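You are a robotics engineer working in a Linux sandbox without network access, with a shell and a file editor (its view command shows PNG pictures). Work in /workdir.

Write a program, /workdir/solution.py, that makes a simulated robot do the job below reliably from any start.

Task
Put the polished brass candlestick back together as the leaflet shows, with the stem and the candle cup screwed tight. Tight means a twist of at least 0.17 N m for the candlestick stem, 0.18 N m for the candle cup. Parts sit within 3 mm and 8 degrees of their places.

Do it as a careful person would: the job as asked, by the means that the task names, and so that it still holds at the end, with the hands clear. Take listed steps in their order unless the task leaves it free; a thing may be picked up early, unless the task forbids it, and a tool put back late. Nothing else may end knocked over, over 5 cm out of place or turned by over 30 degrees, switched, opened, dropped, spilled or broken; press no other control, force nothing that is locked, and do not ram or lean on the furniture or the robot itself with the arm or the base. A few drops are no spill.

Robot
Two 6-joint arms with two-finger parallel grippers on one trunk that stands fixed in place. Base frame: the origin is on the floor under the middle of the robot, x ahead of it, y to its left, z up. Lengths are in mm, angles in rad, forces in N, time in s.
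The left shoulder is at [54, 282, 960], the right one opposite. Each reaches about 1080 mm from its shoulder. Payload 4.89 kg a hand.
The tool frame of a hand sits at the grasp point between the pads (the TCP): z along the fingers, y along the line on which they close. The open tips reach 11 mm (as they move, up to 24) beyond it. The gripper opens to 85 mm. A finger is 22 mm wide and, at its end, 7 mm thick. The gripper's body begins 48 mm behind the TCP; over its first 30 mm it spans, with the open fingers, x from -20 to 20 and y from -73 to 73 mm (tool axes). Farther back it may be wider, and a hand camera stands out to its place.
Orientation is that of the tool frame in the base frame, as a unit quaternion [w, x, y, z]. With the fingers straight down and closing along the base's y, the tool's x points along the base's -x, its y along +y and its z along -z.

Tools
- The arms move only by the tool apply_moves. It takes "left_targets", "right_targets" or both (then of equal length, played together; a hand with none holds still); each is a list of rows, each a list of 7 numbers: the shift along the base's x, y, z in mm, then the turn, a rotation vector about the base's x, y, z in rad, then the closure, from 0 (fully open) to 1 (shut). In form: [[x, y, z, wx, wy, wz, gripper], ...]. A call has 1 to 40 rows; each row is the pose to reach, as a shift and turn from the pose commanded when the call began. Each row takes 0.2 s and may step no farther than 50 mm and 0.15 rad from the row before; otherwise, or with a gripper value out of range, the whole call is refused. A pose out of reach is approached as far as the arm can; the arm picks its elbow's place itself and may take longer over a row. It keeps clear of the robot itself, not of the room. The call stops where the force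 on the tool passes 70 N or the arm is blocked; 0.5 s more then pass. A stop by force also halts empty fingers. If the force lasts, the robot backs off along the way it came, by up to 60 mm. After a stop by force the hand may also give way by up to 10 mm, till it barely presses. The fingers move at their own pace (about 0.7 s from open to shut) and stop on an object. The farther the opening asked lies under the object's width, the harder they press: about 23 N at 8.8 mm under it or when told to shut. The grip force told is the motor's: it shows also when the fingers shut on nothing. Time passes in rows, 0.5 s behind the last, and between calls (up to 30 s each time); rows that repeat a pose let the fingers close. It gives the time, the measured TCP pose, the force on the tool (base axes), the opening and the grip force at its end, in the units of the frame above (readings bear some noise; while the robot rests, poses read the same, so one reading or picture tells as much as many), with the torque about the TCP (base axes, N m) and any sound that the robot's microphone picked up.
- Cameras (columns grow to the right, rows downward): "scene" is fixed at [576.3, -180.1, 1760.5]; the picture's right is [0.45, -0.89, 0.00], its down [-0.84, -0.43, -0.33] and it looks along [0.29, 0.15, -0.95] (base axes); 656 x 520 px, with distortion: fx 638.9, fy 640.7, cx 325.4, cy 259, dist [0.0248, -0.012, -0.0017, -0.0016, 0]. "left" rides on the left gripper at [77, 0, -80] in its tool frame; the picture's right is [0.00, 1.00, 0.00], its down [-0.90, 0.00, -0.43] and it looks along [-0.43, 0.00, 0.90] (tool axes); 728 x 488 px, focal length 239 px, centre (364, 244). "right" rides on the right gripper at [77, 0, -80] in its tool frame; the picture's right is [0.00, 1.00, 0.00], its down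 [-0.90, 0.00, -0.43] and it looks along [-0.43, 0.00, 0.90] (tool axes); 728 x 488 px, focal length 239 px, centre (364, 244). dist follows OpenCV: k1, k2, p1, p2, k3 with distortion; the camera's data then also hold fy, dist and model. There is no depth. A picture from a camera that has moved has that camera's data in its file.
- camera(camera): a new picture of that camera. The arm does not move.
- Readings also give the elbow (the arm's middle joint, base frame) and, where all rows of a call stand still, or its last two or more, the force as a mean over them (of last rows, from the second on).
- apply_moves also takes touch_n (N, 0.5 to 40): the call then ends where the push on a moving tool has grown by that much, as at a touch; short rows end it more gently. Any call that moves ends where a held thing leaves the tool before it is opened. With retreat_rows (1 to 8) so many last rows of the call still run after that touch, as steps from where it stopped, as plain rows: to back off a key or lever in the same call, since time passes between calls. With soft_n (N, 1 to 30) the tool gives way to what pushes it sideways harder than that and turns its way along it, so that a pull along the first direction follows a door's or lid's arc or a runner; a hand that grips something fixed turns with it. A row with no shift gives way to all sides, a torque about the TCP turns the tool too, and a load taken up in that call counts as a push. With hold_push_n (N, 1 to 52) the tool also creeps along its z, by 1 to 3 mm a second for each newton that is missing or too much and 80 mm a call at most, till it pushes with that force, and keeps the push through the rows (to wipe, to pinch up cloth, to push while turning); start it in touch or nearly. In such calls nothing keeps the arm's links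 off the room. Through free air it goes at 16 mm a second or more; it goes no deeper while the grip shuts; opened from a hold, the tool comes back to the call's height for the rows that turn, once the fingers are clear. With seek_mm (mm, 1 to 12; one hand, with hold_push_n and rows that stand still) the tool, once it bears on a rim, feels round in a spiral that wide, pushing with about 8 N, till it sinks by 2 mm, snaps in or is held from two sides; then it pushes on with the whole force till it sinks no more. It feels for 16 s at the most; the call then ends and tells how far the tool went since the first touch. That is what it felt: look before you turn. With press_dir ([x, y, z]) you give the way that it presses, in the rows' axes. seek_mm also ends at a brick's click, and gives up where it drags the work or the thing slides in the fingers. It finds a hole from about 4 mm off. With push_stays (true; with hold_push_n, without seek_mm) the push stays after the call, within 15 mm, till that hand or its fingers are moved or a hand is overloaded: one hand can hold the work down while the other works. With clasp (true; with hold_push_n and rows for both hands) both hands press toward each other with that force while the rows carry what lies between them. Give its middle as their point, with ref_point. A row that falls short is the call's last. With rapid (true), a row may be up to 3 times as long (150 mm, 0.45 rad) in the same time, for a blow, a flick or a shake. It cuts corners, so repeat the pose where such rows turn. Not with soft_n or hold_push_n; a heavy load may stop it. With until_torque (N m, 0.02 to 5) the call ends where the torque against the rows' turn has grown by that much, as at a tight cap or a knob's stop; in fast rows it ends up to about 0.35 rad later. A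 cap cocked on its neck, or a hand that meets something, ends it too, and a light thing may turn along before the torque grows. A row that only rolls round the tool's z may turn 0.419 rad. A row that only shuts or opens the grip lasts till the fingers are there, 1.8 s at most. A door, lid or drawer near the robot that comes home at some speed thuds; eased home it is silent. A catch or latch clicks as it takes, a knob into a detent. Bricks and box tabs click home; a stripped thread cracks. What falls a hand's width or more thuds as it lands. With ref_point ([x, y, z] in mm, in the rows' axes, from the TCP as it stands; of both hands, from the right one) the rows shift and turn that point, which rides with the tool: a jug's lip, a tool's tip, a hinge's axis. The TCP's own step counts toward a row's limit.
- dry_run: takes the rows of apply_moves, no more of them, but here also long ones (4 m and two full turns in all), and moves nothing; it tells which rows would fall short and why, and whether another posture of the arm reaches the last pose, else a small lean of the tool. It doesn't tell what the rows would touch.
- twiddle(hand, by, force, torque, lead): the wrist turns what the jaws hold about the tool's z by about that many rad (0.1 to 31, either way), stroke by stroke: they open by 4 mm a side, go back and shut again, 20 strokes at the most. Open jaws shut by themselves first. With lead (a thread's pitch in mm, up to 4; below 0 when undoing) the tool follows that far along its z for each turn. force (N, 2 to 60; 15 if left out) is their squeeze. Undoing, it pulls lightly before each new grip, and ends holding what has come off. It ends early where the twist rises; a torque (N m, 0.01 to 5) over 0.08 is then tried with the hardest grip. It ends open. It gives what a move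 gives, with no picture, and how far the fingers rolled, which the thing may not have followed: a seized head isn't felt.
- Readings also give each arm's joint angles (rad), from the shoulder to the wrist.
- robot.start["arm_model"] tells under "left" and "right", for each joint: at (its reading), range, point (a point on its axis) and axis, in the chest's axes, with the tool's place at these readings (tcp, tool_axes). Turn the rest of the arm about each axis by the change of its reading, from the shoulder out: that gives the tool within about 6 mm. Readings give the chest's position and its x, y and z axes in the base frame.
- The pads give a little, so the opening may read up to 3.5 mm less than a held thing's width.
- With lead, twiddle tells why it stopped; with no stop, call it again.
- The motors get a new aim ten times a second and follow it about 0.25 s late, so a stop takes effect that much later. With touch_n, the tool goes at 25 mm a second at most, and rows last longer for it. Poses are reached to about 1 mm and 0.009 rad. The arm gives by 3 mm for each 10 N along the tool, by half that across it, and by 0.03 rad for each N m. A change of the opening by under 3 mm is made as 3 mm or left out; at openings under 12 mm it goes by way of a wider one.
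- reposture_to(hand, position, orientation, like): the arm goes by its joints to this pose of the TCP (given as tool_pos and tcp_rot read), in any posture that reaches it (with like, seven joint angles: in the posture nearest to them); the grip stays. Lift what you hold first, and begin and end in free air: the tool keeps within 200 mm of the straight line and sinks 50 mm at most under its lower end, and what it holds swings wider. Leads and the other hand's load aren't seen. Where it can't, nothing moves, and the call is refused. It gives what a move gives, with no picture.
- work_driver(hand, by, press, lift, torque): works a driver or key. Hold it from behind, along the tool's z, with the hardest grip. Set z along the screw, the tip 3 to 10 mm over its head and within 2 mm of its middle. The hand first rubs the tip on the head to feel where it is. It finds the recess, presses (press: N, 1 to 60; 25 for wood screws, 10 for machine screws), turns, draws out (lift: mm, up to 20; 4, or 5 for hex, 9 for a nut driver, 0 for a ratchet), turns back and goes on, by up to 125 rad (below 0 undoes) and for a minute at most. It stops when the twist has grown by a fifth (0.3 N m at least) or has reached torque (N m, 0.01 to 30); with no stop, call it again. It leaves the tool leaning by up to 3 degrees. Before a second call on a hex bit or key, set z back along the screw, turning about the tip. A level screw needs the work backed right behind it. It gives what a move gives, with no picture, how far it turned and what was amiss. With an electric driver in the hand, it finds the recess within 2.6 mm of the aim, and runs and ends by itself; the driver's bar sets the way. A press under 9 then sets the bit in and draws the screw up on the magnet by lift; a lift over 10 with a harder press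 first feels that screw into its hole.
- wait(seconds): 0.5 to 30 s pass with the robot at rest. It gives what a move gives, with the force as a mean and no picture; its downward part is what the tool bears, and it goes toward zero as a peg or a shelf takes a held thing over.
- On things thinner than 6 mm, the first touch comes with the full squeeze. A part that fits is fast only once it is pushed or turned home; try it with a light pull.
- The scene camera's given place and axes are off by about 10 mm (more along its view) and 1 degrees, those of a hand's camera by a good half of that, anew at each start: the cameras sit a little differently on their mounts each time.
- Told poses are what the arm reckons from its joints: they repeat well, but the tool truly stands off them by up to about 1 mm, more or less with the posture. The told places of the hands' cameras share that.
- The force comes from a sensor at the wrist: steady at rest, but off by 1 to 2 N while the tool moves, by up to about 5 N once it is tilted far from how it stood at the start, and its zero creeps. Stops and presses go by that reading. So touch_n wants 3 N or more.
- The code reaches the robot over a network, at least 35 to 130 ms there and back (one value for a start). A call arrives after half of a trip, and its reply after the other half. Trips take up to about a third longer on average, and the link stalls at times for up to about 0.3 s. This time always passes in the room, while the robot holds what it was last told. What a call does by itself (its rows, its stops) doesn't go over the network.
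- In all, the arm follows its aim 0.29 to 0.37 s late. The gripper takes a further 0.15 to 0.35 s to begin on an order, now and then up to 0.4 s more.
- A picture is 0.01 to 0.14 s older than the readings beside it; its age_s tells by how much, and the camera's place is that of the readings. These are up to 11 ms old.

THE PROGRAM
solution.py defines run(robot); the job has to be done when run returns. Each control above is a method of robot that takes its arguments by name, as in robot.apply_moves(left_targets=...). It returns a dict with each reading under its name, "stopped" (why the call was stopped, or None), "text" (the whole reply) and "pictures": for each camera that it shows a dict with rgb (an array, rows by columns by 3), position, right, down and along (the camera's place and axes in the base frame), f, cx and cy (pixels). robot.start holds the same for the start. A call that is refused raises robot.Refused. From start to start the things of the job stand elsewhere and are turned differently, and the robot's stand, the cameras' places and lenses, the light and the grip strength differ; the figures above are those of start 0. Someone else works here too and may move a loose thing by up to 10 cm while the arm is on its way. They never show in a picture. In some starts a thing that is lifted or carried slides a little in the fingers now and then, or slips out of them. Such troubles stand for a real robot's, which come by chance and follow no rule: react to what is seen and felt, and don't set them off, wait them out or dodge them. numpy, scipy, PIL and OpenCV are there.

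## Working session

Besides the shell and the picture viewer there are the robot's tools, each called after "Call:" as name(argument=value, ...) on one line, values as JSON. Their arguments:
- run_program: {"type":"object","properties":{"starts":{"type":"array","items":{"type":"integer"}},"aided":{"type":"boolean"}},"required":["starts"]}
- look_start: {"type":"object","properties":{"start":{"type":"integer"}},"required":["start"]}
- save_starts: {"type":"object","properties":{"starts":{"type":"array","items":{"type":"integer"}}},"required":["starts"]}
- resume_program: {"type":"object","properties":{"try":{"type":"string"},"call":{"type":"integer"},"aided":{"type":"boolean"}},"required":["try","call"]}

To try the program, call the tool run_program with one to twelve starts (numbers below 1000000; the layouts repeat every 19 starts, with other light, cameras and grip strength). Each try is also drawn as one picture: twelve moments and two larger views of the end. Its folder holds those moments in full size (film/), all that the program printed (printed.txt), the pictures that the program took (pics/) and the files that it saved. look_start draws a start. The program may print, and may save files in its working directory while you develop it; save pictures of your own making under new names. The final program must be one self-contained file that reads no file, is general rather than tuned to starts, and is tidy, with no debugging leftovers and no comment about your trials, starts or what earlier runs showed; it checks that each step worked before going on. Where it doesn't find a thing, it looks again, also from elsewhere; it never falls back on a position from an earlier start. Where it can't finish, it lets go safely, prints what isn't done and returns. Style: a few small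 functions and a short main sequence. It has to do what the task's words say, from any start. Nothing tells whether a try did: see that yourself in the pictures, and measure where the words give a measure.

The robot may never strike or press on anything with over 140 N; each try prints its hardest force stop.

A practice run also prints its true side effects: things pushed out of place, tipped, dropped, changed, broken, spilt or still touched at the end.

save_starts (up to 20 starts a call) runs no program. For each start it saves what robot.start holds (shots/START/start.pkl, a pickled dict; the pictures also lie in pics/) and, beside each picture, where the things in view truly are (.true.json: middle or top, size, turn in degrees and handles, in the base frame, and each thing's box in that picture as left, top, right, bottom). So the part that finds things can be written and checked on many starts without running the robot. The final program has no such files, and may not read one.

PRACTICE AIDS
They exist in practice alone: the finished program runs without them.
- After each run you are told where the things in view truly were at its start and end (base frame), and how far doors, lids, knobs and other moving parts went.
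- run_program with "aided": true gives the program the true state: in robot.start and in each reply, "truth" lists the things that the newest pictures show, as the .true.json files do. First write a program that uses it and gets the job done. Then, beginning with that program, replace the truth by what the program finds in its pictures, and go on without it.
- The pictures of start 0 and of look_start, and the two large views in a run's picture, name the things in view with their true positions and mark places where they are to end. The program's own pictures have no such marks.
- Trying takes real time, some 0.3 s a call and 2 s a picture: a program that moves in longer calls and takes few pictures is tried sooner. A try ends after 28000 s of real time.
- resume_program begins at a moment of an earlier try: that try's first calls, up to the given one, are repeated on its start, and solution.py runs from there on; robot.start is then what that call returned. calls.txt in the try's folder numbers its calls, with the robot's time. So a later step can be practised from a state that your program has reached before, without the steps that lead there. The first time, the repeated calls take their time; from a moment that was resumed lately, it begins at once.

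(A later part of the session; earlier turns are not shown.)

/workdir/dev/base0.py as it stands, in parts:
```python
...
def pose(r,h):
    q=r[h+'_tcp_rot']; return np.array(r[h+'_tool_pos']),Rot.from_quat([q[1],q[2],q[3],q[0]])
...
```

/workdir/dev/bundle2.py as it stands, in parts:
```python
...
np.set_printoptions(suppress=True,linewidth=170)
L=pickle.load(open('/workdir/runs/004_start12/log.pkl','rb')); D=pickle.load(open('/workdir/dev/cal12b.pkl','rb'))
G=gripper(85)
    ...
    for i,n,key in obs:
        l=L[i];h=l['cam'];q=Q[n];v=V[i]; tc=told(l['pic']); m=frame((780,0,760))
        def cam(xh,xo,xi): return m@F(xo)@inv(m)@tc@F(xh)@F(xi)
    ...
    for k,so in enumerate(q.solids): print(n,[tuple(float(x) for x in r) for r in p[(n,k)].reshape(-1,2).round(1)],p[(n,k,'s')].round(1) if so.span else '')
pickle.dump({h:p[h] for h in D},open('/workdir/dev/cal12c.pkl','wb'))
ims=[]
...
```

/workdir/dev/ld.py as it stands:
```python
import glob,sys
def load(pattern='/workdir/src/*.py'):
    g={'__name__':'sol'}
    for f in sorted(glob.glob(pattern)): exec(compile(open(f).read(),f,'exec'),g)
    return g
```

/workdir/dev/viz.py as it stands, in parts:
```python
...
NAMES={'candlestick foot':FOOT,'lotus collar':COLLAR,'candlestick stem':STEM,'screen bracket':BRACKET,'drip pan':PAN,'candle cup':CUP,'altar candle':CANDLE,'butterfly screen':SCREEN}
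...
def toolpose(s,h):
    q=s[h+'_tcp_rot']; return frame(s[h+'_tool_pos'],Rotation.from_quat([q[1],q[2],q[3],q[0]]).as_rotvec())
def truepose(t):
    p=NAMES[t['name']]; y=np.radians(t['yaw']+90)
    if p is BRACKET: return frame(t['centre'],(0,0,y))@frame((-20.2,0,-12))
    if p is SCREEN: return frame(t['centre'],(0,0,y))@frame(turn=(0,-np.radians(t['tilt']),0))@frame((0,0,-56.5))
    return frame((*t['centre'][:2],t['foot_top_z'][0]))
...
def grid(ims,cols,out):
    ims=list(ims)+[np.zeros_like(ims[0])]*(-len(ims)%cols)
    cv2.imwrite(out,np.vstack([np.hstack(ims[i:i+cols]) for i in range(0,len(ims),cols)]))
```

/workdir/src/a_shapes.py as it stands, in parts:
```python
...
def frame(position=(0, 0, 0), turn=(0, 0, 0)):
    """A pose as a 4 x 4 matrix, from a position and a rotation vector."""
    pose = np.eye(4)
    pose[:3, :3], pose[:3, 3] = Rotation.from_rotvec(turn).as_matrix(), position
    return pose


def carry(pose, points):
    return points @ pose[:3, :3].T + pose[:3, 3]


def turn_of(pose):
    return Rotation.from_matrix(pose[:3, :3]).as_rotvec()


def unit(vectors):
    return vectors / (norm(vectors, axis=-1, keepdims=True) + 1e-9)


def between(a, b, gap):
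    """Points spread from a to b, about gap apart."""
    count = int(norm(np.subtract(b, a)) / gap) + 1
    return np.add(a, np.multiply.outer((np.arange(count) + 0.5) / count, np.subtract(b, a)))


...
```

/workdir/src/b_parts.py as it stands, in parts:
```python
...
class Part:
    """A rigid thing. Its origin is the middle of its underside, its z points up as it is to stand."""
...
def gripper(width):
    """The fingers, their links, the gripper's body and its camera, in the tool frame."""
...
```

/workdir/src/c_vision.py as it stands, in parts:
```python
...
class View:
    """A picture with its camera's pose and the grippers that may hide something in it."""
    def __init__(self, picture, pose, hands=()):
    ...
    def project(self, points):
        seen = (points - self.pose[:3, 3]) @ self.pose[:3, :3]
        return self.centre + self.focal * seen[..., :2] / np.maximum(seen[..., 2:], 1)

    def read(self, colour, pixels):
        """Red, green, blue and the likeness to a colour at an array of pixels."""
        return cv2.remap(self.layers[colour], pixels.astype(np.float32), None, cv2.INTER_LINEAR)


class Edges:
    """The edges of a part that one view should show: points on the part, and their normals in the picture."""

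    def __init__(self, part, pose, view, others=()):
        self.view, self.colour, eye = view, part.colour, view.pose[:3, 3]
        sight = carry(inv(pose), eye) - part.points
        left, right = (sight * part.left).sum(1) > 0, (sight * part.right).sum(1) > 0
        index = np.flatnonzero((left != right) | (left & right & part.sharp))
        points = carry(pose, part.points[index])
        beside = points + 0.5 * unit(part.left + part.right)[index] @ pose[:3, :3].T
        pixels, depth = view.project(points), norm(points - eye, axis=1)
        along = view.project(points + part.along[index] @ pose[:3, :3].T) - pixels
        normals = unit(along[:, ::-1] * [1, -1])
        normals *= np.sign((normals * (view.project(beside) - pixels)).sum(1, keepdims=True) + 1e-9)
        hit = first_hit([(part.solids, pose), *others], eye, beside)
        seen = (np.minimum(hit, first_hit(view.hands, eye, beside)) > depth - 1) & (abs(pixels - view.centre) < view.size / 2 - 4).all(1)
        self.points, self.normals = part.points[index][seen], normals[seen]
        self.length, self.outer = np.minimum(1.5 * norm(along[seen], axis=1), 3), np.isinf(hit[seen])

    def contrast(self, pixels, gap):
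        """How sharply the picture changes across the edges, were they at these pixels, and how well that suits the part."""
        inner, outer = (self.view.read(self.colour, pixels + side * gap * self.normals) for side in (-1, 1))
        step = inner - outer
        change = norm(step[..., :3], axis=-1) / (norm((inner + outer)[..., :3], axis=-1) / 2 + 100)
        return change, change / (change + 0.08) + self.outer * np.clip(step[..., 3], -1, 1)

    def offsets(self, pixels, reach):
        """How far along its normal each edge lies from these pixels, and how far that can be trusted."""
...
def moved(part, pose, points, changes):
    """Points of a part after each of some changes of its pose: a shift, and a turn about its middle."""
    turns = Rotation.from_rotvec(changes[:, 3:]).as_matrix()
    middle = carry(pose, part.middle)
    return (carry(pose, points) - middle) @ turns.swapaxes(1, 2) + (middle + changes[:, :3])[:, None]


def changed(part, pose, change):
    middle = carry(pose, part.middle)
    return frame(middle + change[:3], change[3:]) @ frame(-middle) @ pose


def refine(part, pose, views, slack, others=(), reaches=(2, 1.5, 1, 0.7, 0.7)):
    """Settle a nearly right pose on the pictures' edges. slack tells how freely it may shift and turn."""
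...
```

```bash
cd /workdir/dev; cat >> viz.py <<'E'
NOM=np.array([[0,-.90259,-.43050,77],[1,0,0,0],[0,-.43050,.90259,-80],[0,0,0,1]])
def F(x): return frame(x[:3],x[3:])
E
sed -i "s/tc=told(l\['pic'\])/tc=toolpose(l['state'],h)@NOM/; s/cal12b.pkl/cal12c.pkl/; s/open('\/workdir\/dev\/cal12c.pkl','wb')/open('\/workdir\/dev\/cal12d.pkl','wb')/" bundle2.py; python bundle2.py | sed -n '12,27p'
cat > grip.py <<'E'
from viz import *
import glob
np.set_printoptions(suppress=True,linewidth=170)
L=pickle.load(open('/workdir/runs/004_start12/log.pkl','rb')); D=pickle.load(open('/workdir/dev/cal12d.pkl','rb'))
v=View(L[0]['pic'],NOM@F(D['right']))
def back(uv,ax,val):
    r=v.pose[:3,:3]@np.r_[(np.array(uv)-v.centre)/v.focal,1]; o=v.pose[:3,3]; return o+r*(val-o[ax])/r[ax]
for n,a,b,ax,val in [('far',(464,317),(496,378),1,42.65),('tipin',(466.7,284),(462.7,304),1,42.65),('tip',(471,280.6),(485,280.8),0,11),('out',(488,283),(494,290),0,11),('back',(522,313),(540,336),0,7),
   ('coupler',(664,380),(727,440),0,13.5),('link',(585.6,442),(585.6,486),0,19.5),('palm',(422,413.3),(451,413.3),0,30),('palm2',(394,421.5),(418,414),0,30),('palm3',(366,417),(388,421.5),0,30),('fol',(582,361.3),(602,365.8),0,7),('cin',(637,434),(660,463),0,-13),('pad0',(499,381.6),(508,381.6),0,-11)]:
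    print(n,back(a,ax,val).round(2),back(b,ax,val).round(2))
E
python grip.py
```

```text
11 0.223 21672.0
12 0.223 21709.0
13 0.222 21703.0
left [-2.45  4.51 -6.8 ] [ 0.14 -0.06  0.61] +- [0.17 0.18 0.2 ] [0.03 0.03 0.03] off [-0.49 -0.11 -0.18] [-0.01  0.01 -0.04]
right [-6.67  5.06 -2.08] [-0.03 -0.12  0.06] +- [0.16 0.21 0.2 ] [0.04 0.03 0.03] off [0.22 0.37 0.21] [-0.01 -0.01  0.01]
('screen bracket', 'pose', 34, -19) [ 0.32 -0.1   0.02] [ 0.    0.   -0.47]
('candle cup', 'pose', 36, -16) [-0.   -0.04 -0.03] [-0.  0.  0.]
('candlestick foot', 'pose', 41, -3) [ 0.28  0.29 -0.04] [0. 0. 0.]
('altar candle', 'pose', 40, 8) [-0.03 -0.27  0.02] [-0. -0.  0.]
('butterfly screen', 'pose', 40, -18) [-1.11 -0.4   0.03] [-0.06  0.97  0.11]
('lotus collar', 'pose', 35, 12) [ 0.03 -0.13  0.02] [ 0. -0.  0.]
('candlestick stem', 'pose', 41, 13) [0.   0.39 0.03] [ 0. -0. -0.]
('lotus collar', 'pose', 33, 8) [-0.25  0.24 -0.04] [ 0. -0. -0.]
('drip pan', 'pose', 40, 18) [ 0.04 -0.52 -0.  ] [-0.  0.  0.]
view offs [0.0875 0.1008 0.1249 0.0001 0.0001 0.0002]
candlestick foot [(0.0, 0.0), (61.7, -0.0), (61.5, 4.6), (53.4, 10.7), (50.5, 13.0), (24.0, 21.0), (12.8, 32.2), (13.1, 39.8), (3.6, 40.2), (3.7, 60.3), (2.9, 61.9), (0.0, 62.0)] 
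far [-10.27  42.65   6.7 ] [-10.64  42.65 -25.1 ]
tipin [ 6.26 42.65 11.11] [-5.5  42.65 10.68]
tip [11.   42.16  7.04] [11.   48.46  6.87]
out [11.   49.02  5.15] [11.   49.16 -0.04]
back [ 7.   56.48 -9.81] [  7.    55.83 -21.59]
coupler [ 13.5  72.5 -42.6] [ 13.5   70.61 -56.1 ]
link [ 19.5   35.53 -59.25] [ 19.5   30.32 -65.47]
palm [ 30.     3.11 -59.99] [ 30.     8.01 -59.99]
palm2 [ 30.    -1.77 -61.25] [ 30.     2.41 -60.1 ]
palm3 [ 30.    -6.37 -60.57] [ 30.    -2.76 -61.25]
fol [  7.    62.29 -31.85] [  7.    67.17 -33.45]
cin [-13.    78.88 -42.13] [-13.    78.02 -49.35]
pad0 [-11.    43.26 -26.26] [-11.    46.59 -26.26]
```

```bash
cd /workdir; python - <<'E'
s=open('src/c_vision.py').read()
s+='''

def search(part, pose, views, slack, others=()):
    """The pose near the given one whose edges suit the pictures best, by narrowing random trials."""
    slack, rng = np.array(slack, float), np.random.default_rng(0)
    edges = [e for e in (Edges(part, pose, view, others, most=120) for view in views) if len(e.points)]
    trials = rng.standard_normal((400, 6))
    for _ in range(6 if edges else 0):
        score = -0.005 * (trials ** 2).sum(1)
        for e in edges:
            pixels = e.view.project(moved(part, pose, e.points, trials * slack))
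            gap = np.clip(0.6 * pixels.std(0).mean(), 1, 0.06 * np.ptp(pixels[0], axis=0).max() + 1)
            score += e.contrast(pixels, gap)[1] @ e.length / e.length.sum() / len(edges)
        best = trials[np.argsort(-score)[:20]]
        trials = np.vstack([best, best[rng.integers(20, size=200)] + rng.multivariate_normal(np.zeros(6), 0.6 * np.cov(best.T), 200)])
    return changed(part, pose, trials[0] * slack) if edges else pose


def quality(part, pose, views, others=()):
    """From 0 to about 1: how well the pictures show the part at this pose."""
    edges = [e for e in (Edges(part, pose, view, others) for view in views) if len(e.points)]
    matched = sum(e.contrast(e.view.project(carry(pose, e.points))[None], 1.2)[1][0] @ e.length for e in edges)
    return matched / (30 + sum(e.length @ (1 + e.outer) for e in edges))
'''
s=s.replace("def __init__(self, part, pose, view, others=()):","def __init__(self, part, pose, view, others=(), most=600):")
s=s.replace("""        points = carry(pose, part.points[index])
""","""        stride = len(index) // (2 * most) + 1
        index = index[::stride]
        points = carry(pose, part.points[index])
""").replace("np.minimum(1.5 * norm(along[seen], axis=1), 3)","stride * np.minimum(1.5 * norm(along[seen], axis=1), 3)")
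open('src/c_vision.py','w').write(s)
E
cat > dev/grip2.py <<'E'
from viz import *
import glob
np.set_printoptions(suppress=True,linewidth=170)
L=pickle.load(open('/workdir/runs/004_start12/log.pkl','rb')); D=pickle.load(open('/workdir/dev/cal12d.pkl','rb'))
# lines of the +y finger, walked so that the background is on one side
LINES=np.array([[(-10.5,42.65,-24),(-10.5,42.65,6)],[(-6,42.65,11),(6,42.65,11)],[(11,43.2,7),(11,48.2,7)],[(11,49.1,5),(11,49.1,0)],[(7,56.4,-10),(7,55.9,-21)],
 [(7,62.3,-31.9),(7,67,-33.4)],[(13.5,72.5,-43),(13.5,70.7,-55)],[(19.5,35.5,-59.3),(19.5,31,-64.7)],[(30,3,-60),(30,7.5,-60)]],float)
LINES[8]=[(30,3.5,-60),(30,7.5,-60)]
def hand(lines):
    seams=[];ids=[]
    for k,(a,b) in enumerate(lines):
        for m,(a,b) in enumerate([(a,b),(b*[1,-1,1],a*[1,-1,1])]):
            p=between(a,b,.5); al=unit(b-a); si=unit(NOM[:3,3]-p); out=np.cross(al,si)
            seams.append(np.stack(np.broadcast_arrays(p,al,out+si,out-si),1))
    class S: 
        radius=0; middle=np.zeros(3)
        def seams(s): return np.concatenate(seams)
        def distance(s,p): return p[...,0]
    return Part('hand',[S()],'black')
if __name__=='__main__':
  H=hand(LINES)
  ims=[]
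  for i in range(6):
    s=pickle.load(open(f'/workdir/shots/{i}/start.pkl','rb'))
    for h in('left','right'):
        v=View(s['pictures'][h],NOM); T=np.eye(4)
        T=search(H,T,[v],[4,4,4,.008,.008,.008]); q0=quality(H,T,[v]); T=refine(H,T,[v],[3,3,3,.01,.01,.01],reaches=(4,3,2,1,1)); C=inv(NOM)@inv(T)@NOM
        print(i,h,C[:3,3].round(1),np.degrees(turn_of(C)).round(2),q0.round(2),quality(H,T,[v]).round(2))
        im=s['pictures'][h]['rgb'][...,::-1].copy(); e=Edges(H,T,v); uv=v.project(carry(T,e.points))
        for q,n in zip(uv,e.normals): cv2.line(im,tuple(q.round().astype(int)),tuple((q+4*n).round().astype(int)),(0,0,255),1)
        ims.append(im[240:])
  grid(ims,2,'/workdir/tmp/a.png')
E
cd dev; python grip2.py
```

```text
0 left [17.3  2.   9.4] [-0.61  0.58 -1.45] 0.15 0.23
0 right [7.4 2.5 0. ] [ 0.63 -0.11  0.66] 0.27 0.26
1 left [ -8.9   3.9 -12.9] [-0.4  -0.25  0.84] 0.2 0.25
1 right [23.5 -5.6 -0.1] [-0.83 -0.62 -0.89] 0.16 0.17
2 left [ 2.6 15.6 -8.7] [-0.25 -0.89 -0.55] 0.24 0.26
2 right [ 6.4 -5.3  0.9] [-0.58 -0.17 -0.02] 0.19 0.2
3 left [ 5.3 -4.4  1.9] [-0.01  0.58  0.39] 0.14 0.16
3 right [-10.1   2.3 -10.2] [0.4  0.01 1.14] 0.26 0.26
4 left [18.6  4.2 10.4] [ 0.05  0.11 -0.22] 0.23 0.25
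4 right [-20.7   0.1  -8.7] [ 0.75 -0.56 -0.2 ] 0.1 0.17
5 left [-7.2 -0.   8.6] [-0.63  0.41 -1.01] 0.16 0.24
5 right [-21.4   3.9  -9.1] [-0.19  0.04  0.59] 0.18 0.24
```

View /workdir/tmp/a.png

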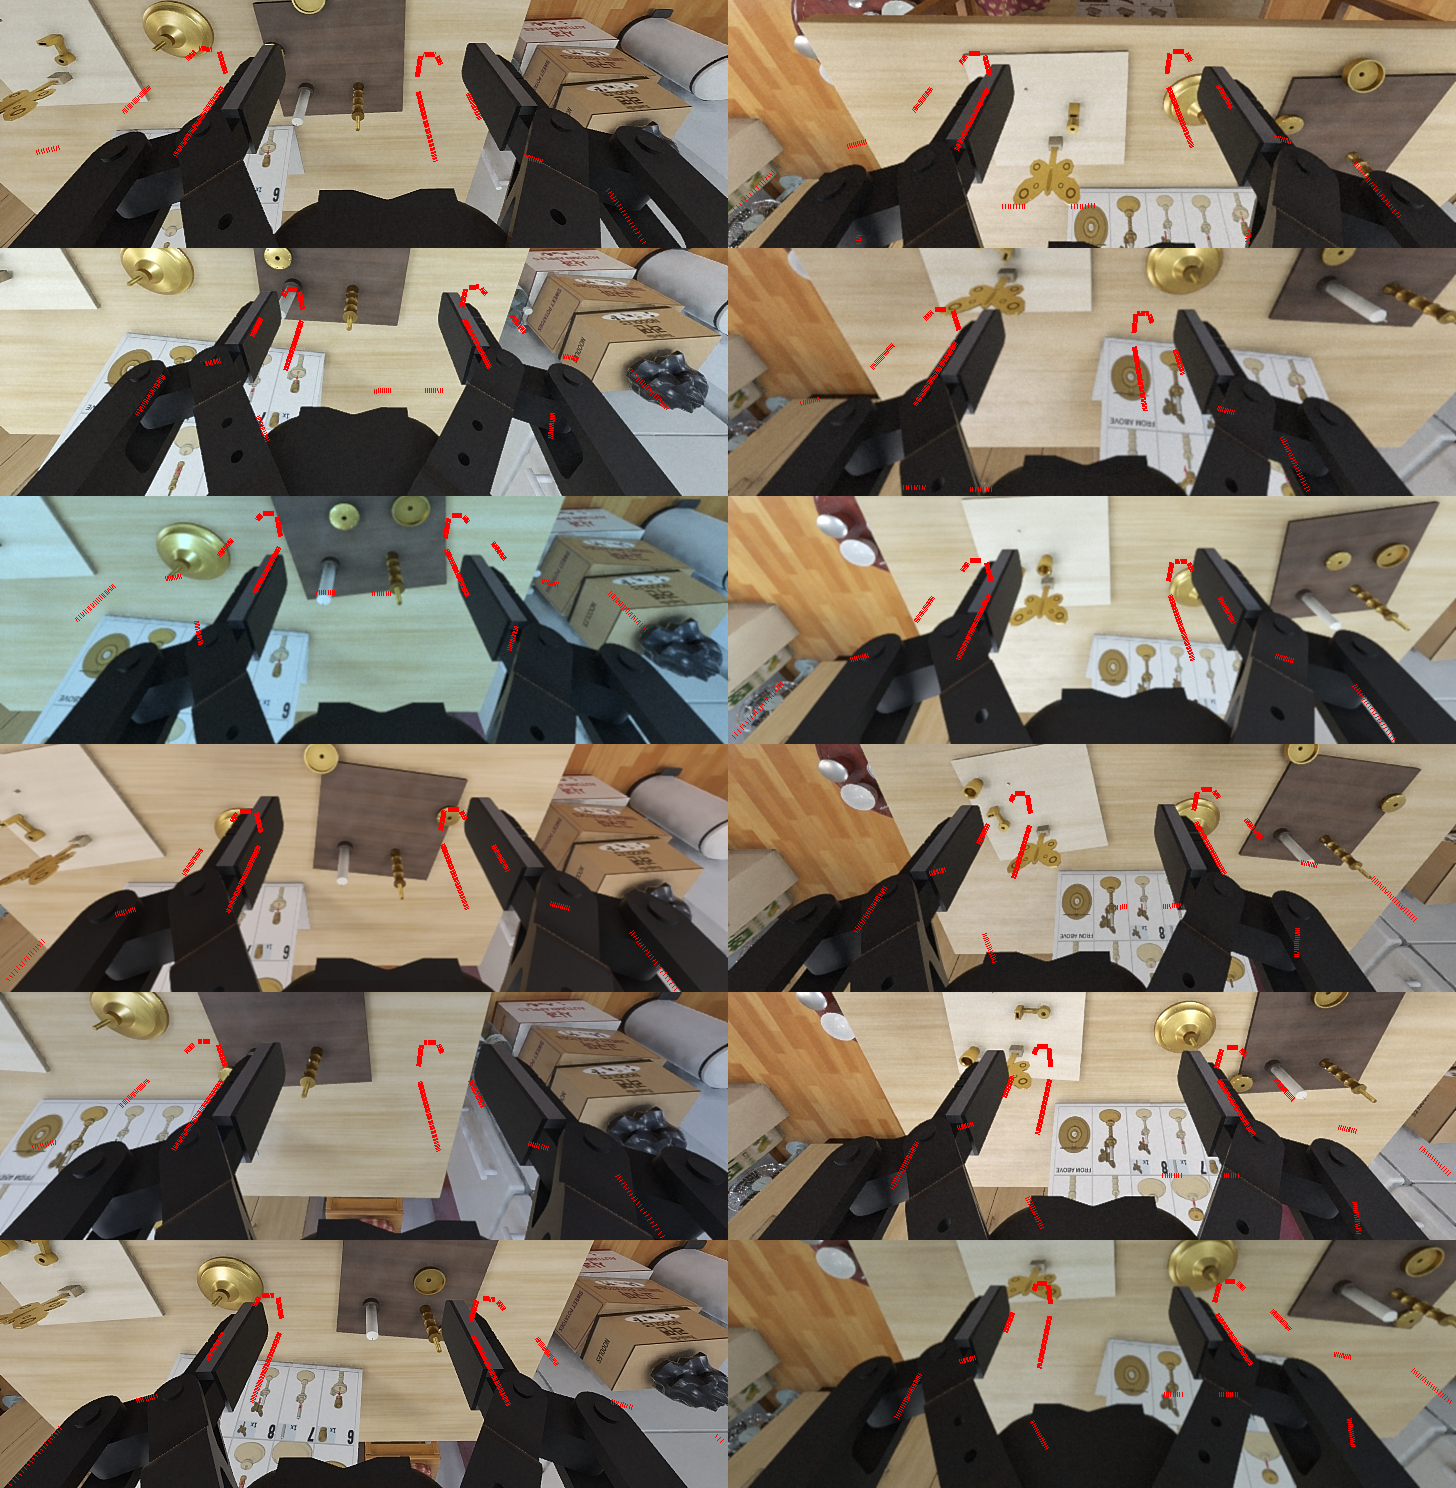

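```bash
cd /workdir/dev; sed -i 's/out=np.cross(al,si)/out=np.cross(si,al)/' grip2.py; sed -i 's/LINES\[8\]=.*/LINES[7]=LINES[7][::1]/' grip2.py; python grip2.py
```

```text
0 left [-5.5  3.9  2.5] [-0.25  0.44  0.37] 0.83 0.82
0 right [-6.9 -3.   6. ] [ 0.55  0.02 -0.65] 0.87 0.88
1 left [  3.    1.1 -11.2] [-0.33 -0.31 -0.25] 0.85 0.87
1 right [ 1.8 -5.2 -3.2] [-0.25 -0.17  0.02] 0.8 0.81
2 left [-4.7 -3.6 -1.3] [-0.32  0.11 -0.13] 0.8 0.81
2 right [-7.8 -0.9 -2.9] [-0.18  0.21  0.26] 0.77 0.78
3 left [-5.8  0.3  5.4] [-0.51  0.4  -0.43] 0.82 0.82
3 right [11.4 -3.5 -2.8] [0.4  0.08 0.45] 0.81 0.84
4 left [-5.5  2.7  9.8] [-0.01 -0.72  0.  ] 0.64 0.74
4 right [-0.4 -3.3 -2.9] [-0.05 -0.2  -0.21] 0.84 0.84
5 left [ 5.9 -3.8  0.4] [-0.04 -0.33  0.81] 0.82 0.81
5 right [  0.3   1.2 -10.2] [ 0.01  0.34 -0.48] 0.78 0.86
```

View /workdir/tmp/a.png

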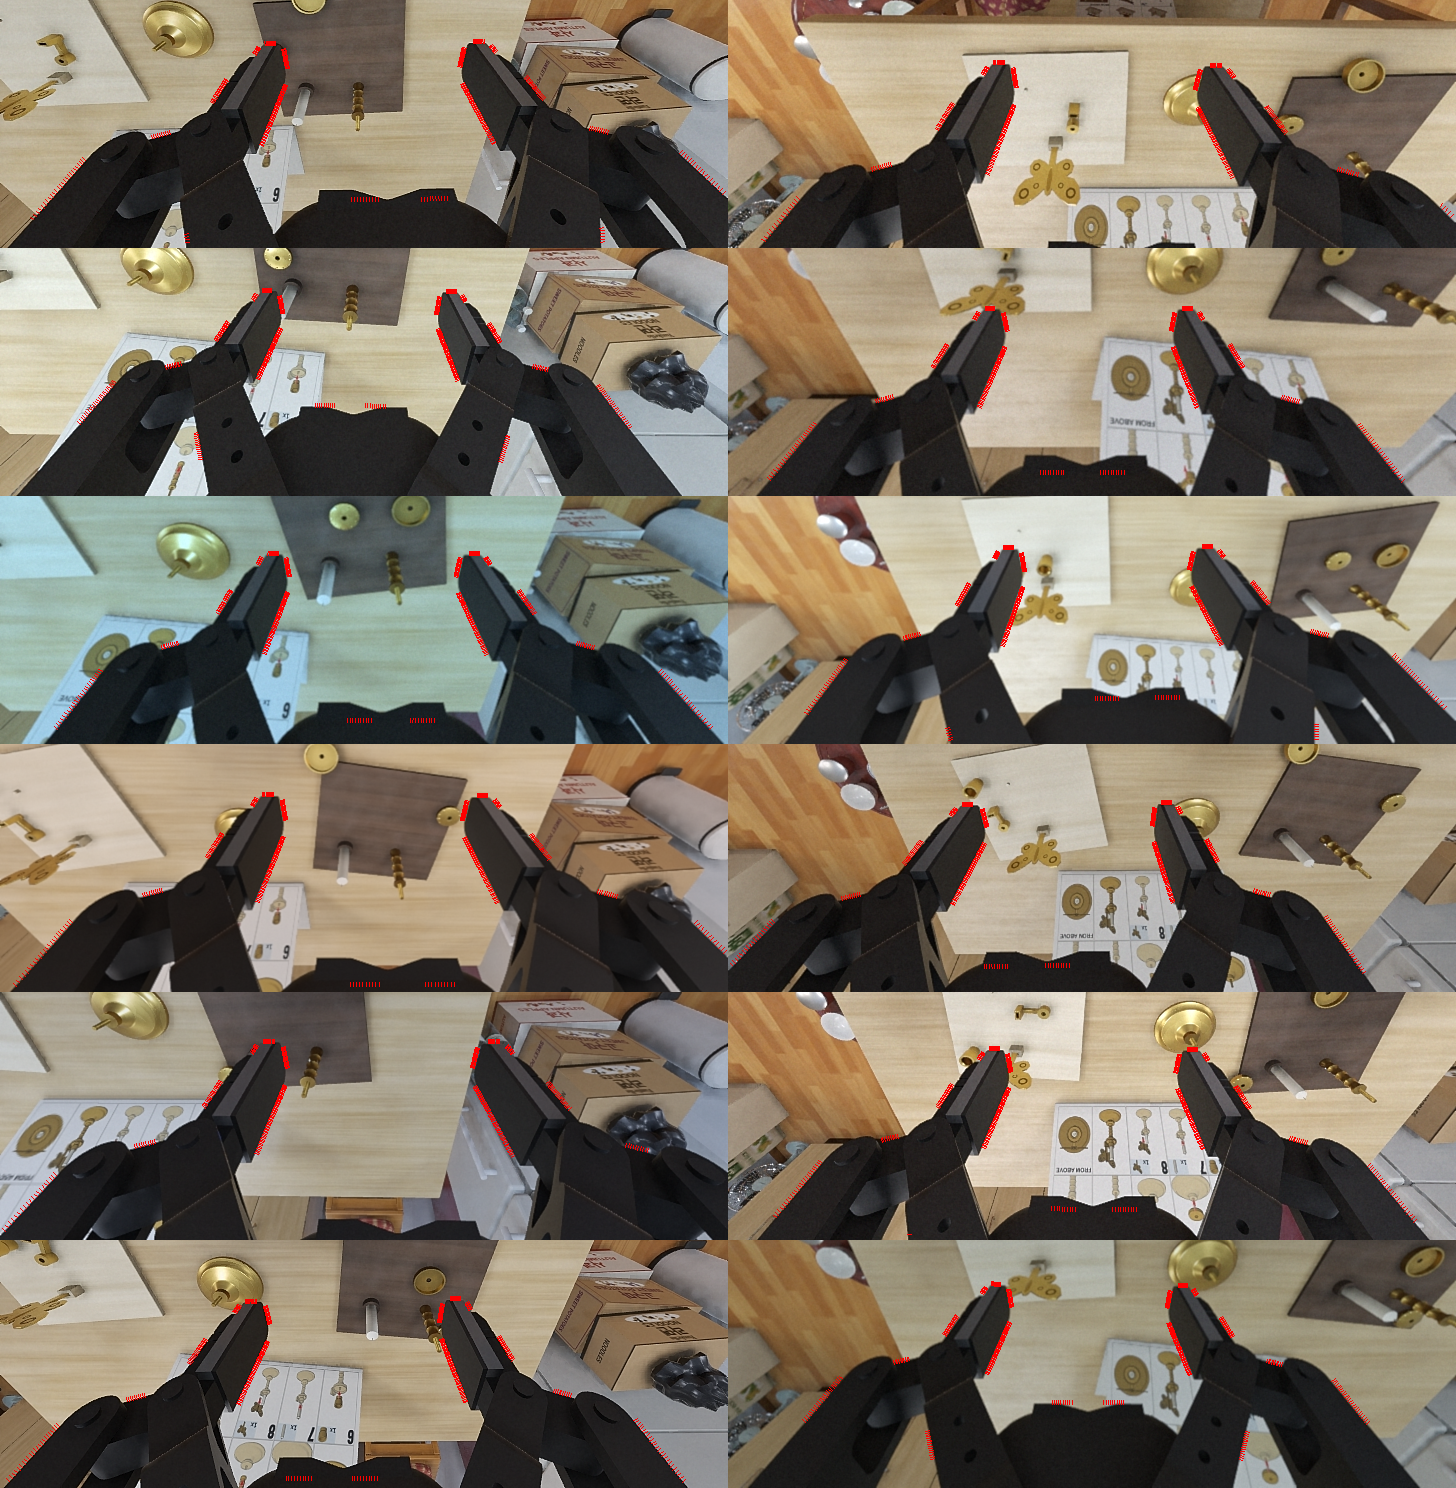

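```bash
cd /workdir/dev; cat > grip3.py <<'E'
from grip2 import *
v=View(L[0]['pic'],NOM@F(D['right']))
def back(uv,ax,val):
    r=v.pose[:3,:3]@np.r_[(np.array(uv)-v.centre)/v.focal,1]; o=v.pose[:3,3]; return o+r*(val-o[ax])/r[ax]
lines=np.concatenate([LINES[:8],[[back((424,413.3),0,18),back((449,413.3),0,18)],[back((397,420.6),0,18),back((417,414.4),0,18)]]])
lines[6]=[lines[6][0],lines[6][0]+(lines[6][1]-lines[6][0])*1.3]
print(lines[8:].round(1))
H=hand(lines)
cams=[]
for i in range(19):
    s=pickle.load(open(f'/workdir/shots/{i}/start.pkl','rb'))
    for h in('left','right'):
        pics=[s['pictures'][h]]
        if i==12: pics+=[l['pic'] for l in L if l['cam']==h][:8]
        vs=[View(p,NOM) for p in pics]
        T=search(H,np.eye(4),vs,[4,4,4,.008,.008,.008]); T=refine(H,T,vs,[3,3,3,.01,.01,.01],reaches=(4,3,2,1,1)); C=inv(NOM)@inv(T)@NOM
        cams.append(dict(i=i,h=h,vs=vs,x=np.r_[C[:3,3],turn_of(C)]))
n=lines.size; l0=lines.copy()
sig=np.full(lines.shape,2.0); sig[0,:,1]=sig[1,:,1]=.05; sig[1,:,2]=.1; sig[0,:,0]=.3
for it,reach in enumerate([4,4,3,3,2,2,1.5,1,1,1,.7,.7,.7]):
    N=n+6*len(cams); A=np.zeros((N,N)); g=np.zeros(N); A[:n,:n]=np.diag(1/sig.ravel()**2); g[:n]=((l0-lines)/sig**2).ravel(); rs=np.zeros((len(lines),2))
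    for c,cam in enumerate(cams):
        ii=n+6*c+np.arange(6); s0=np.array([5,5,5,.008,.008,.008]); x0=np.zeros(6)
        if cam['i']==12: s0=np.array([.15,.15,.15,.0006,.0006,.0006]); x0=D[cam['h']]
        A[ii,ii]+=1/s0**2; g[ii]+=(x0-cam['x'])/s0**2
        for v in cam['vs']:
          for k in range(len(lines)):
            v.pose=NOM@F(cam['x']); e=Edges(hand(lines[k:k+1]),np.eye(4),v)
            if len(e.points)<2: continue
            uv=v.project(e.points); off,tr=e.offsets(uv,reach); sg=np.sign(e.points[:,1]); P=e.points*np.c_[sg*0+1,sg,sg*0+1]; a,b=lines[k]; s=(P-a)@(b-a)/norm(b-a)**2
            J=np.zeros((len(uv),12))
            for d in range(3):
                dd=np.zeros_like(P); dd[:,d]=.01*(sg if d==1 else 1); j=((v.project(e.points+dd)-uv)*e.normals).sum(1)/.01; J[:,d]=j*(1-s); J[:,3+d]=j*s
            for d in range(6):
                v.pose=NOM@F(cam['x']+np.eye(6)[d]*1e-4); J[:,6+d]=((v.project(e.points)-uv)*e.normals).sum(1)/1e-4
            idx=np.r_[6*k+np.arange(6),ii]; w=tr*.5/len(cam['vs'])**.5
            A[np.ix_(idx,idx)]+=J.T*w@J; g[idx]+=J.T@(w*off); rs[k]+=(w@off**2,w.sum())
    d=np.linalg.solve(A,g); lines=lines+d[:n].reshape(lines.shape)
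    for c,cam in enumerate(cams): cam['x']=cam['x']+d[n+6*c:n+6*c+6]
    print(it,np.sqrt(rs[:,0]/rs[:,1]).round(2),(rs[:,1]/38).round())
print(lines.round(2).tolist())
X=np.array([c['x'] for c in cams]); X[:,3:]*=57.3; print(X.mean(0).round(2),X.std(0).round(2))
for c in cams:
    if c['i'] in(12,13): print(c['i'],c['h'],c['x'][:3].round(2),np.degrees(c['x'][3:]).round(2),D[c['h']][:3].round(2),np.degrees(D[c['h']][3:]).round(2))
pickle.dump((lines,{(c['i'],c['h']):c['x'] for c in cams}),open('lines.pkl','wb'))
E
python grip3.py
```

```text
[[[ 18.    6.2 -53.3]
  [ 18.   11.6 -53.3]]

 [[ 18.    0.2 -54.8]
  [ 18.    4.7 -53.5]]]
0 [0.31 0.89 0.54 0.34 0.56 1.   0.41 1.67 1.67 0.58] [639. 178.  63.  27. 262. 117. 289.  52.  93. 105.]
1 [0.22 0.27 0.29 0.32 0.25 0.33 0.19 0.36 0.53 0.57] [644. 204.  72.  29. 266. 133. 285.  60. 133. 101.]
2 [0.23 0.26 0.25 0.22 0.24 0.27 0.16 0.23 0.38 0.47] [647. 200.  79.  69. 304. 134. 285.  62. 136. 179.]
3 [0.23 0.26 0.25 0.2  0.23 0.26 0.15 0.23 0.41 1.02] [648. 200.  82.  66. 292. 134. 284.  61. 135. 249.]
4 [0.22 0.22 0.22 0.17 0.22 0.21 0.14 0.22 0.37 0.79] [659. 205.  90.  67. 307. 137. 294.  62. 134. 252.]
5 [0.22 0.22 0.22 0.17 0.22 0.2  0.13 0.22 0.37 0.81] [659. 204.  91.  74. 308. 137. 293.  62. 134. 271.]
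6 [0.21 0.2  0.2  0.16 0.21 0.18 0.13 0.21 0.34 0.63] [661. 206.  85.  69. 309. 138. 298.  63. 133. 258.]
7 [0.2  0.18 0.18 0.14 0.19 0.15 0.11 0.19 0.29 0.44] [656. 206.  88.  70. 307. 140. 305.  63. 128. 237.]
8 [0.2  0.18 0.17 0.14 0.19 0.15 0.11 0.19 0.28 0.41] [656. 206.  88.  70. 307. 141. 305.  63. 129. 230.]
9 [0.2  0.18 0.17 0.14 0.19 0.15 0.11 0.19 0.26 0.38] [656. 206.  88.  70. 307. 141. 305.  63. 131. 230.]
10 [0.18 0.16 0.15 0.13 0.17 0.13 0.1  0.17 0.22 0.26] [642. 204.  88.  71. 302. 142. 310.  62. 128. 214.]
11 [0.18 0.16 0.15 0.13 0.17 0.13 0.1  0.17 0.21 0.22] [642. 204.  88.  71. 302. 142. 310.  62. 130.  73.]
12 [0.18 0.16 0.15 0.13 0.17 0.12 0.1  0.17 0.2  0.21] [642. 204.  88.  71. 302. 142. 310.  62. 131.  97.]
[[[-10.48, 42.65, -24.0], [-10.41, 42.66, 5.98]], [[-5.9, 42.71, 10.84], [6.09, 42.71, 10.85]], [[9.79, 43.41, 9.1], [10.18, 48.36, 8.83]], [[11.47, 48.71, 4.98], [11.37, 48.8, -0.01]], [[7.41, 55.52, -9.99], [7.68, 55.45, -20.98]], [[7.62, 62.2, -32.1], [7.77, 66.78, -33.9]], [[12.38, 73.25, -43.1], [12.45, 71.22, -58.74]], [[17.73, 35.79, -59.61], [17.91, 31.21, -64.93]], [[10.79, 6.63, -48.79], [11.08, 12.01, -48.81]], [[11.0, -1.31, -51.18], [10.83, 5.92, -49.28]]]
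[-0.23 -1.29 -1.18  0.1   0.01  0.02] [3.86 3.28 6.92 0.28 0.34 0.37]
12 left [-2.31  4.28 -6.81] [ 0.13 -0.06  0.63] [-2.45  4.51 -6.8 ] [ 0.14 -0.06  0.61]
12 right [-6.3   4.95 -1.58] [ 0.   -0.21  0.07] [-6.67  5.06 -2.08] [-0.03 -0.12  0.06]
13 left [ -3.24   1.06 -10.12] [ 0.06  0.08 -0.73] [-2.45  4.51 -6.8 ] [ 0.14 -0.06  0.61]
13 right [ 2.31 -0.65 18.31] [-0.02  0.69  0.52] [-6.67  5.06 -2.08] [-0.03 -0.12  0.06]
```

```bash
cd /workdir/dev; python - <<'E'
s=open('grip3.py').read()
s=s.replace("print(lines[8:].round(1))","lines=pickle.load(open('lines.pkl','rb'))[0][:9]; lines[8]=[(11,7,-48.8),(11,12,-48.8)]; lines[2]=[(10,43.7,9),(10,48,9)]")
s=s.replace("[4,4,4,.008,.008,.008]","[7,4,7,.006,.006,.006]").replace("[4,4,3,3,2,2,1.5,1,1,1,.7,.7,.7]","[2,1.5,1,1,1,.7,.7,.7]")
open('grip3.py','w').write(s)
E
python grip3.py | tail -8
cat > chk13.py <<'E'
from viz import *
np.set_printoptions(suppress=True,linewidth=170,precision=2)
lines,X=pickle.load(open('lines.pkl','rb'))
def mkview(l,st):
    s=l['state']; return View(l['pic'],toolpose(s,l['cam'])@NOM@F(X[st,l['cam']]),[(gripper(s[h+'_grip_width'])[:5],toolpose(s,h)) for h in('left','right')])
if __name__=='__main__':
  ims=[]
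  for r in ['005','008','009']:
    for l in pickle.load(open(f'/workdir/runs/{r}_start13/log.pkl','rb')):
        v=mkview(l,13); B={NAMES[t['name']]:truepose(t) for t in l['truth'] if t['name'] in NAMES}; out=[]
        for p,T in B.items():
            if norm(T[:3,3]-v.pose[:3,3])>(330 if p is FOOT else 200): continue
            o=[(q.solids,B[q]) for q in B if q is not p]
            if Edges(p,T,v,o).length.sum()<60: continue
            s=[3,3,3 if p is not FOOT else 0.3,0,0,.05*(p in(BRACKET,SCREEN))]
            T2=refine(p,search(p,T,[v],s,o),[v],s,o); out.append(f'{p.name} {T2[:3,3]-T[:3,3]} q{quality(p,T2,[v],o):.2f}')
        print(l['tag'],l['cam'][0],' | '.join(out))
E
python chk13.py
```

```text
6 [0.18 0.16 0.15 0.13 0.18 0.12 0.1  0.16 0.17] [644. 205.  79.  70. 301. 144. 312.  63. 127.]
7 [0.18 0.16 0.15 0.13 0.18 0.12 0.1  0.16 0.17] [644. 205.  79.  70. 302. 144. 312.  63. 127.]
[[[-10.56, 42.66, -24.0], [-10.49, 42.67, 5.98]], [[-5.83, 42.73, 10.76], [6.15, 42.74, 10.78]], [[9.59, 43.74, 9.14], [9.92, 48.0, 8.96]], [[11.39, 48.73, 4.99], [11.26, 48.84, -0.01]], [[7.34, 55.53, -9.99], [7.56, 55.5, -20.98]], [[7.46, 62.2, -32.12], [7.58, 66.79, -33.89]], [[12.34, 73.25, -43.1], [12.38, 71.25, -58.75]], [[17.59, 35.87, -59.67], [17.77, 31.29, -64.99]], [[10.69, 7.01, -48.85], [10.86, 12.0, -48.86]]]
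[-0.17 -1.21 -1.26  0.09 -0.01  0.03] [3.92 3.28 6.94 0.28 0.33 0.37]
12 left [-2.31  4.38 -6.91] [ 0.13 -0.06  0.63] [-2.45  4.51 -6.8 ] [ 0.14 -0.06  0.61]
12 right [-6.32  5.04 -1.66] [-0.01 -0.2   0.06] [-6.67  5.06 -2.08] [-0.03 -0.12  0.06]
13 left [ -3.25   1.14 -10.21] [ 0.05  0.08 -0.73] [-2.45  4.51 -6.8 ] [ 0.14 -0.06  0.61]
13 right [ 2.33 -0.57 18.25] [-0.03  0.68  0.52] [-6.67  5.06 -2.08] [-0.03 -0.12  0.06]
foot r foot [-0.01 -0.45 -0.24] q0.63
collar l 
held collar l collar [-0.03 -0.2  -0.85] q0.61
over r foot [-0.06 -0.63 -0.15] q0.62
over l foot [ 0.27 -0.29 -0.33] q0.63 | collar [ 0.55 -0.22 -0.82] q0.62
on r foot [ 0.02 -0.63 -0.13] q0.60
collar on l foot [ 0.1  -0.25 -0.22] q0.61
stem l 
held stem l stem [ 0.35 -0.03 -0.64] q0.63
over r foot [-0.26 -0.48 -0.2 ] q0.62
over l foot [-0.05 -0.58 -0.26] q0.61 | collar [-0.02 -0.24 -2.03] q0.61 | stem [-0.37 -0.02 -0.28] q0.55
on r foot [-0.32 -0.45 -0.23] q0.63
tw r foot [-0.28 -0.59 -0.17] q0.62
tw r foot [-0.28 -0.59 -0.19] q0.62
tw r foot [-0.3  -0.65 -0.16] q0.62
stem on l 
bracket r 
held bracket r bracket [ 0.15  0.35 -0.96] q0.69
over r foot [-1.   -0.31 -0.24] q0.63 | bracket [ 0.71 -0.45 -0.96] q0.71
over l 
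on l 
bracket on r foot [-0.95 -0.17 -0.07] q0.60
pan l 
held pan l pan [-1.05 -0.41 -0.17] q0.58
over l foot [ 0.25 -0.37 -0.09] q0.61 | pan [ 0.63 -0.26 -0.19] q0.57
over r foot [-0.59 -1.12 -0.2 ] q0.66
on r foot [-0.57 -1.13 -0.23] q0.65
pan on l 
cup r 
held cup r cup [-1.05 -0.1   0.5 ] q0.60
over r foot [-0.76 -0.44 -0.14] q0.60 | pan [ 0.48 -0.33 -0.91] q0.57 | cup [-0.34  0.47  0.11] q0.60
over l 
on l 
tw r foot [ 0.31  0.07 -0.22] q0.64 | bracket [0.44 0.77 0.21] q0.56 | pan [-0.1  -0.64 -0.84] q0.57 | cup [-0.12 -0.14  0.33] q0.63
cup on r foot [-1.   -0.79 -0.  ] q0.60 | bracket [ 0.78  0.27 -1.8 ] q0.65 | pan [-0.72 -0.93 -0.25] q0.59 | cup [-1.04 -1.08  1.09] q0.61
altar l 
held altar l candle [ 0.36 -0.31 -0.26] q0.49
over l candle [-0.01  0.3  -9.4 ] q0.43
over r 
on r 
candle on l 
screen r 
held screen r screen [ 0.66  4.07 -3.98] q0.61
over r pan [-0.04 -0.59  0.14] q0.55 | candle [-0.39 -0.2   1.12] q0.63 | screen [-0.08  0.14  0.06] q0.52 | cup [ 0.32 -1.67  2.56] q0.64
over l 
on l 
done r 
done l 
```

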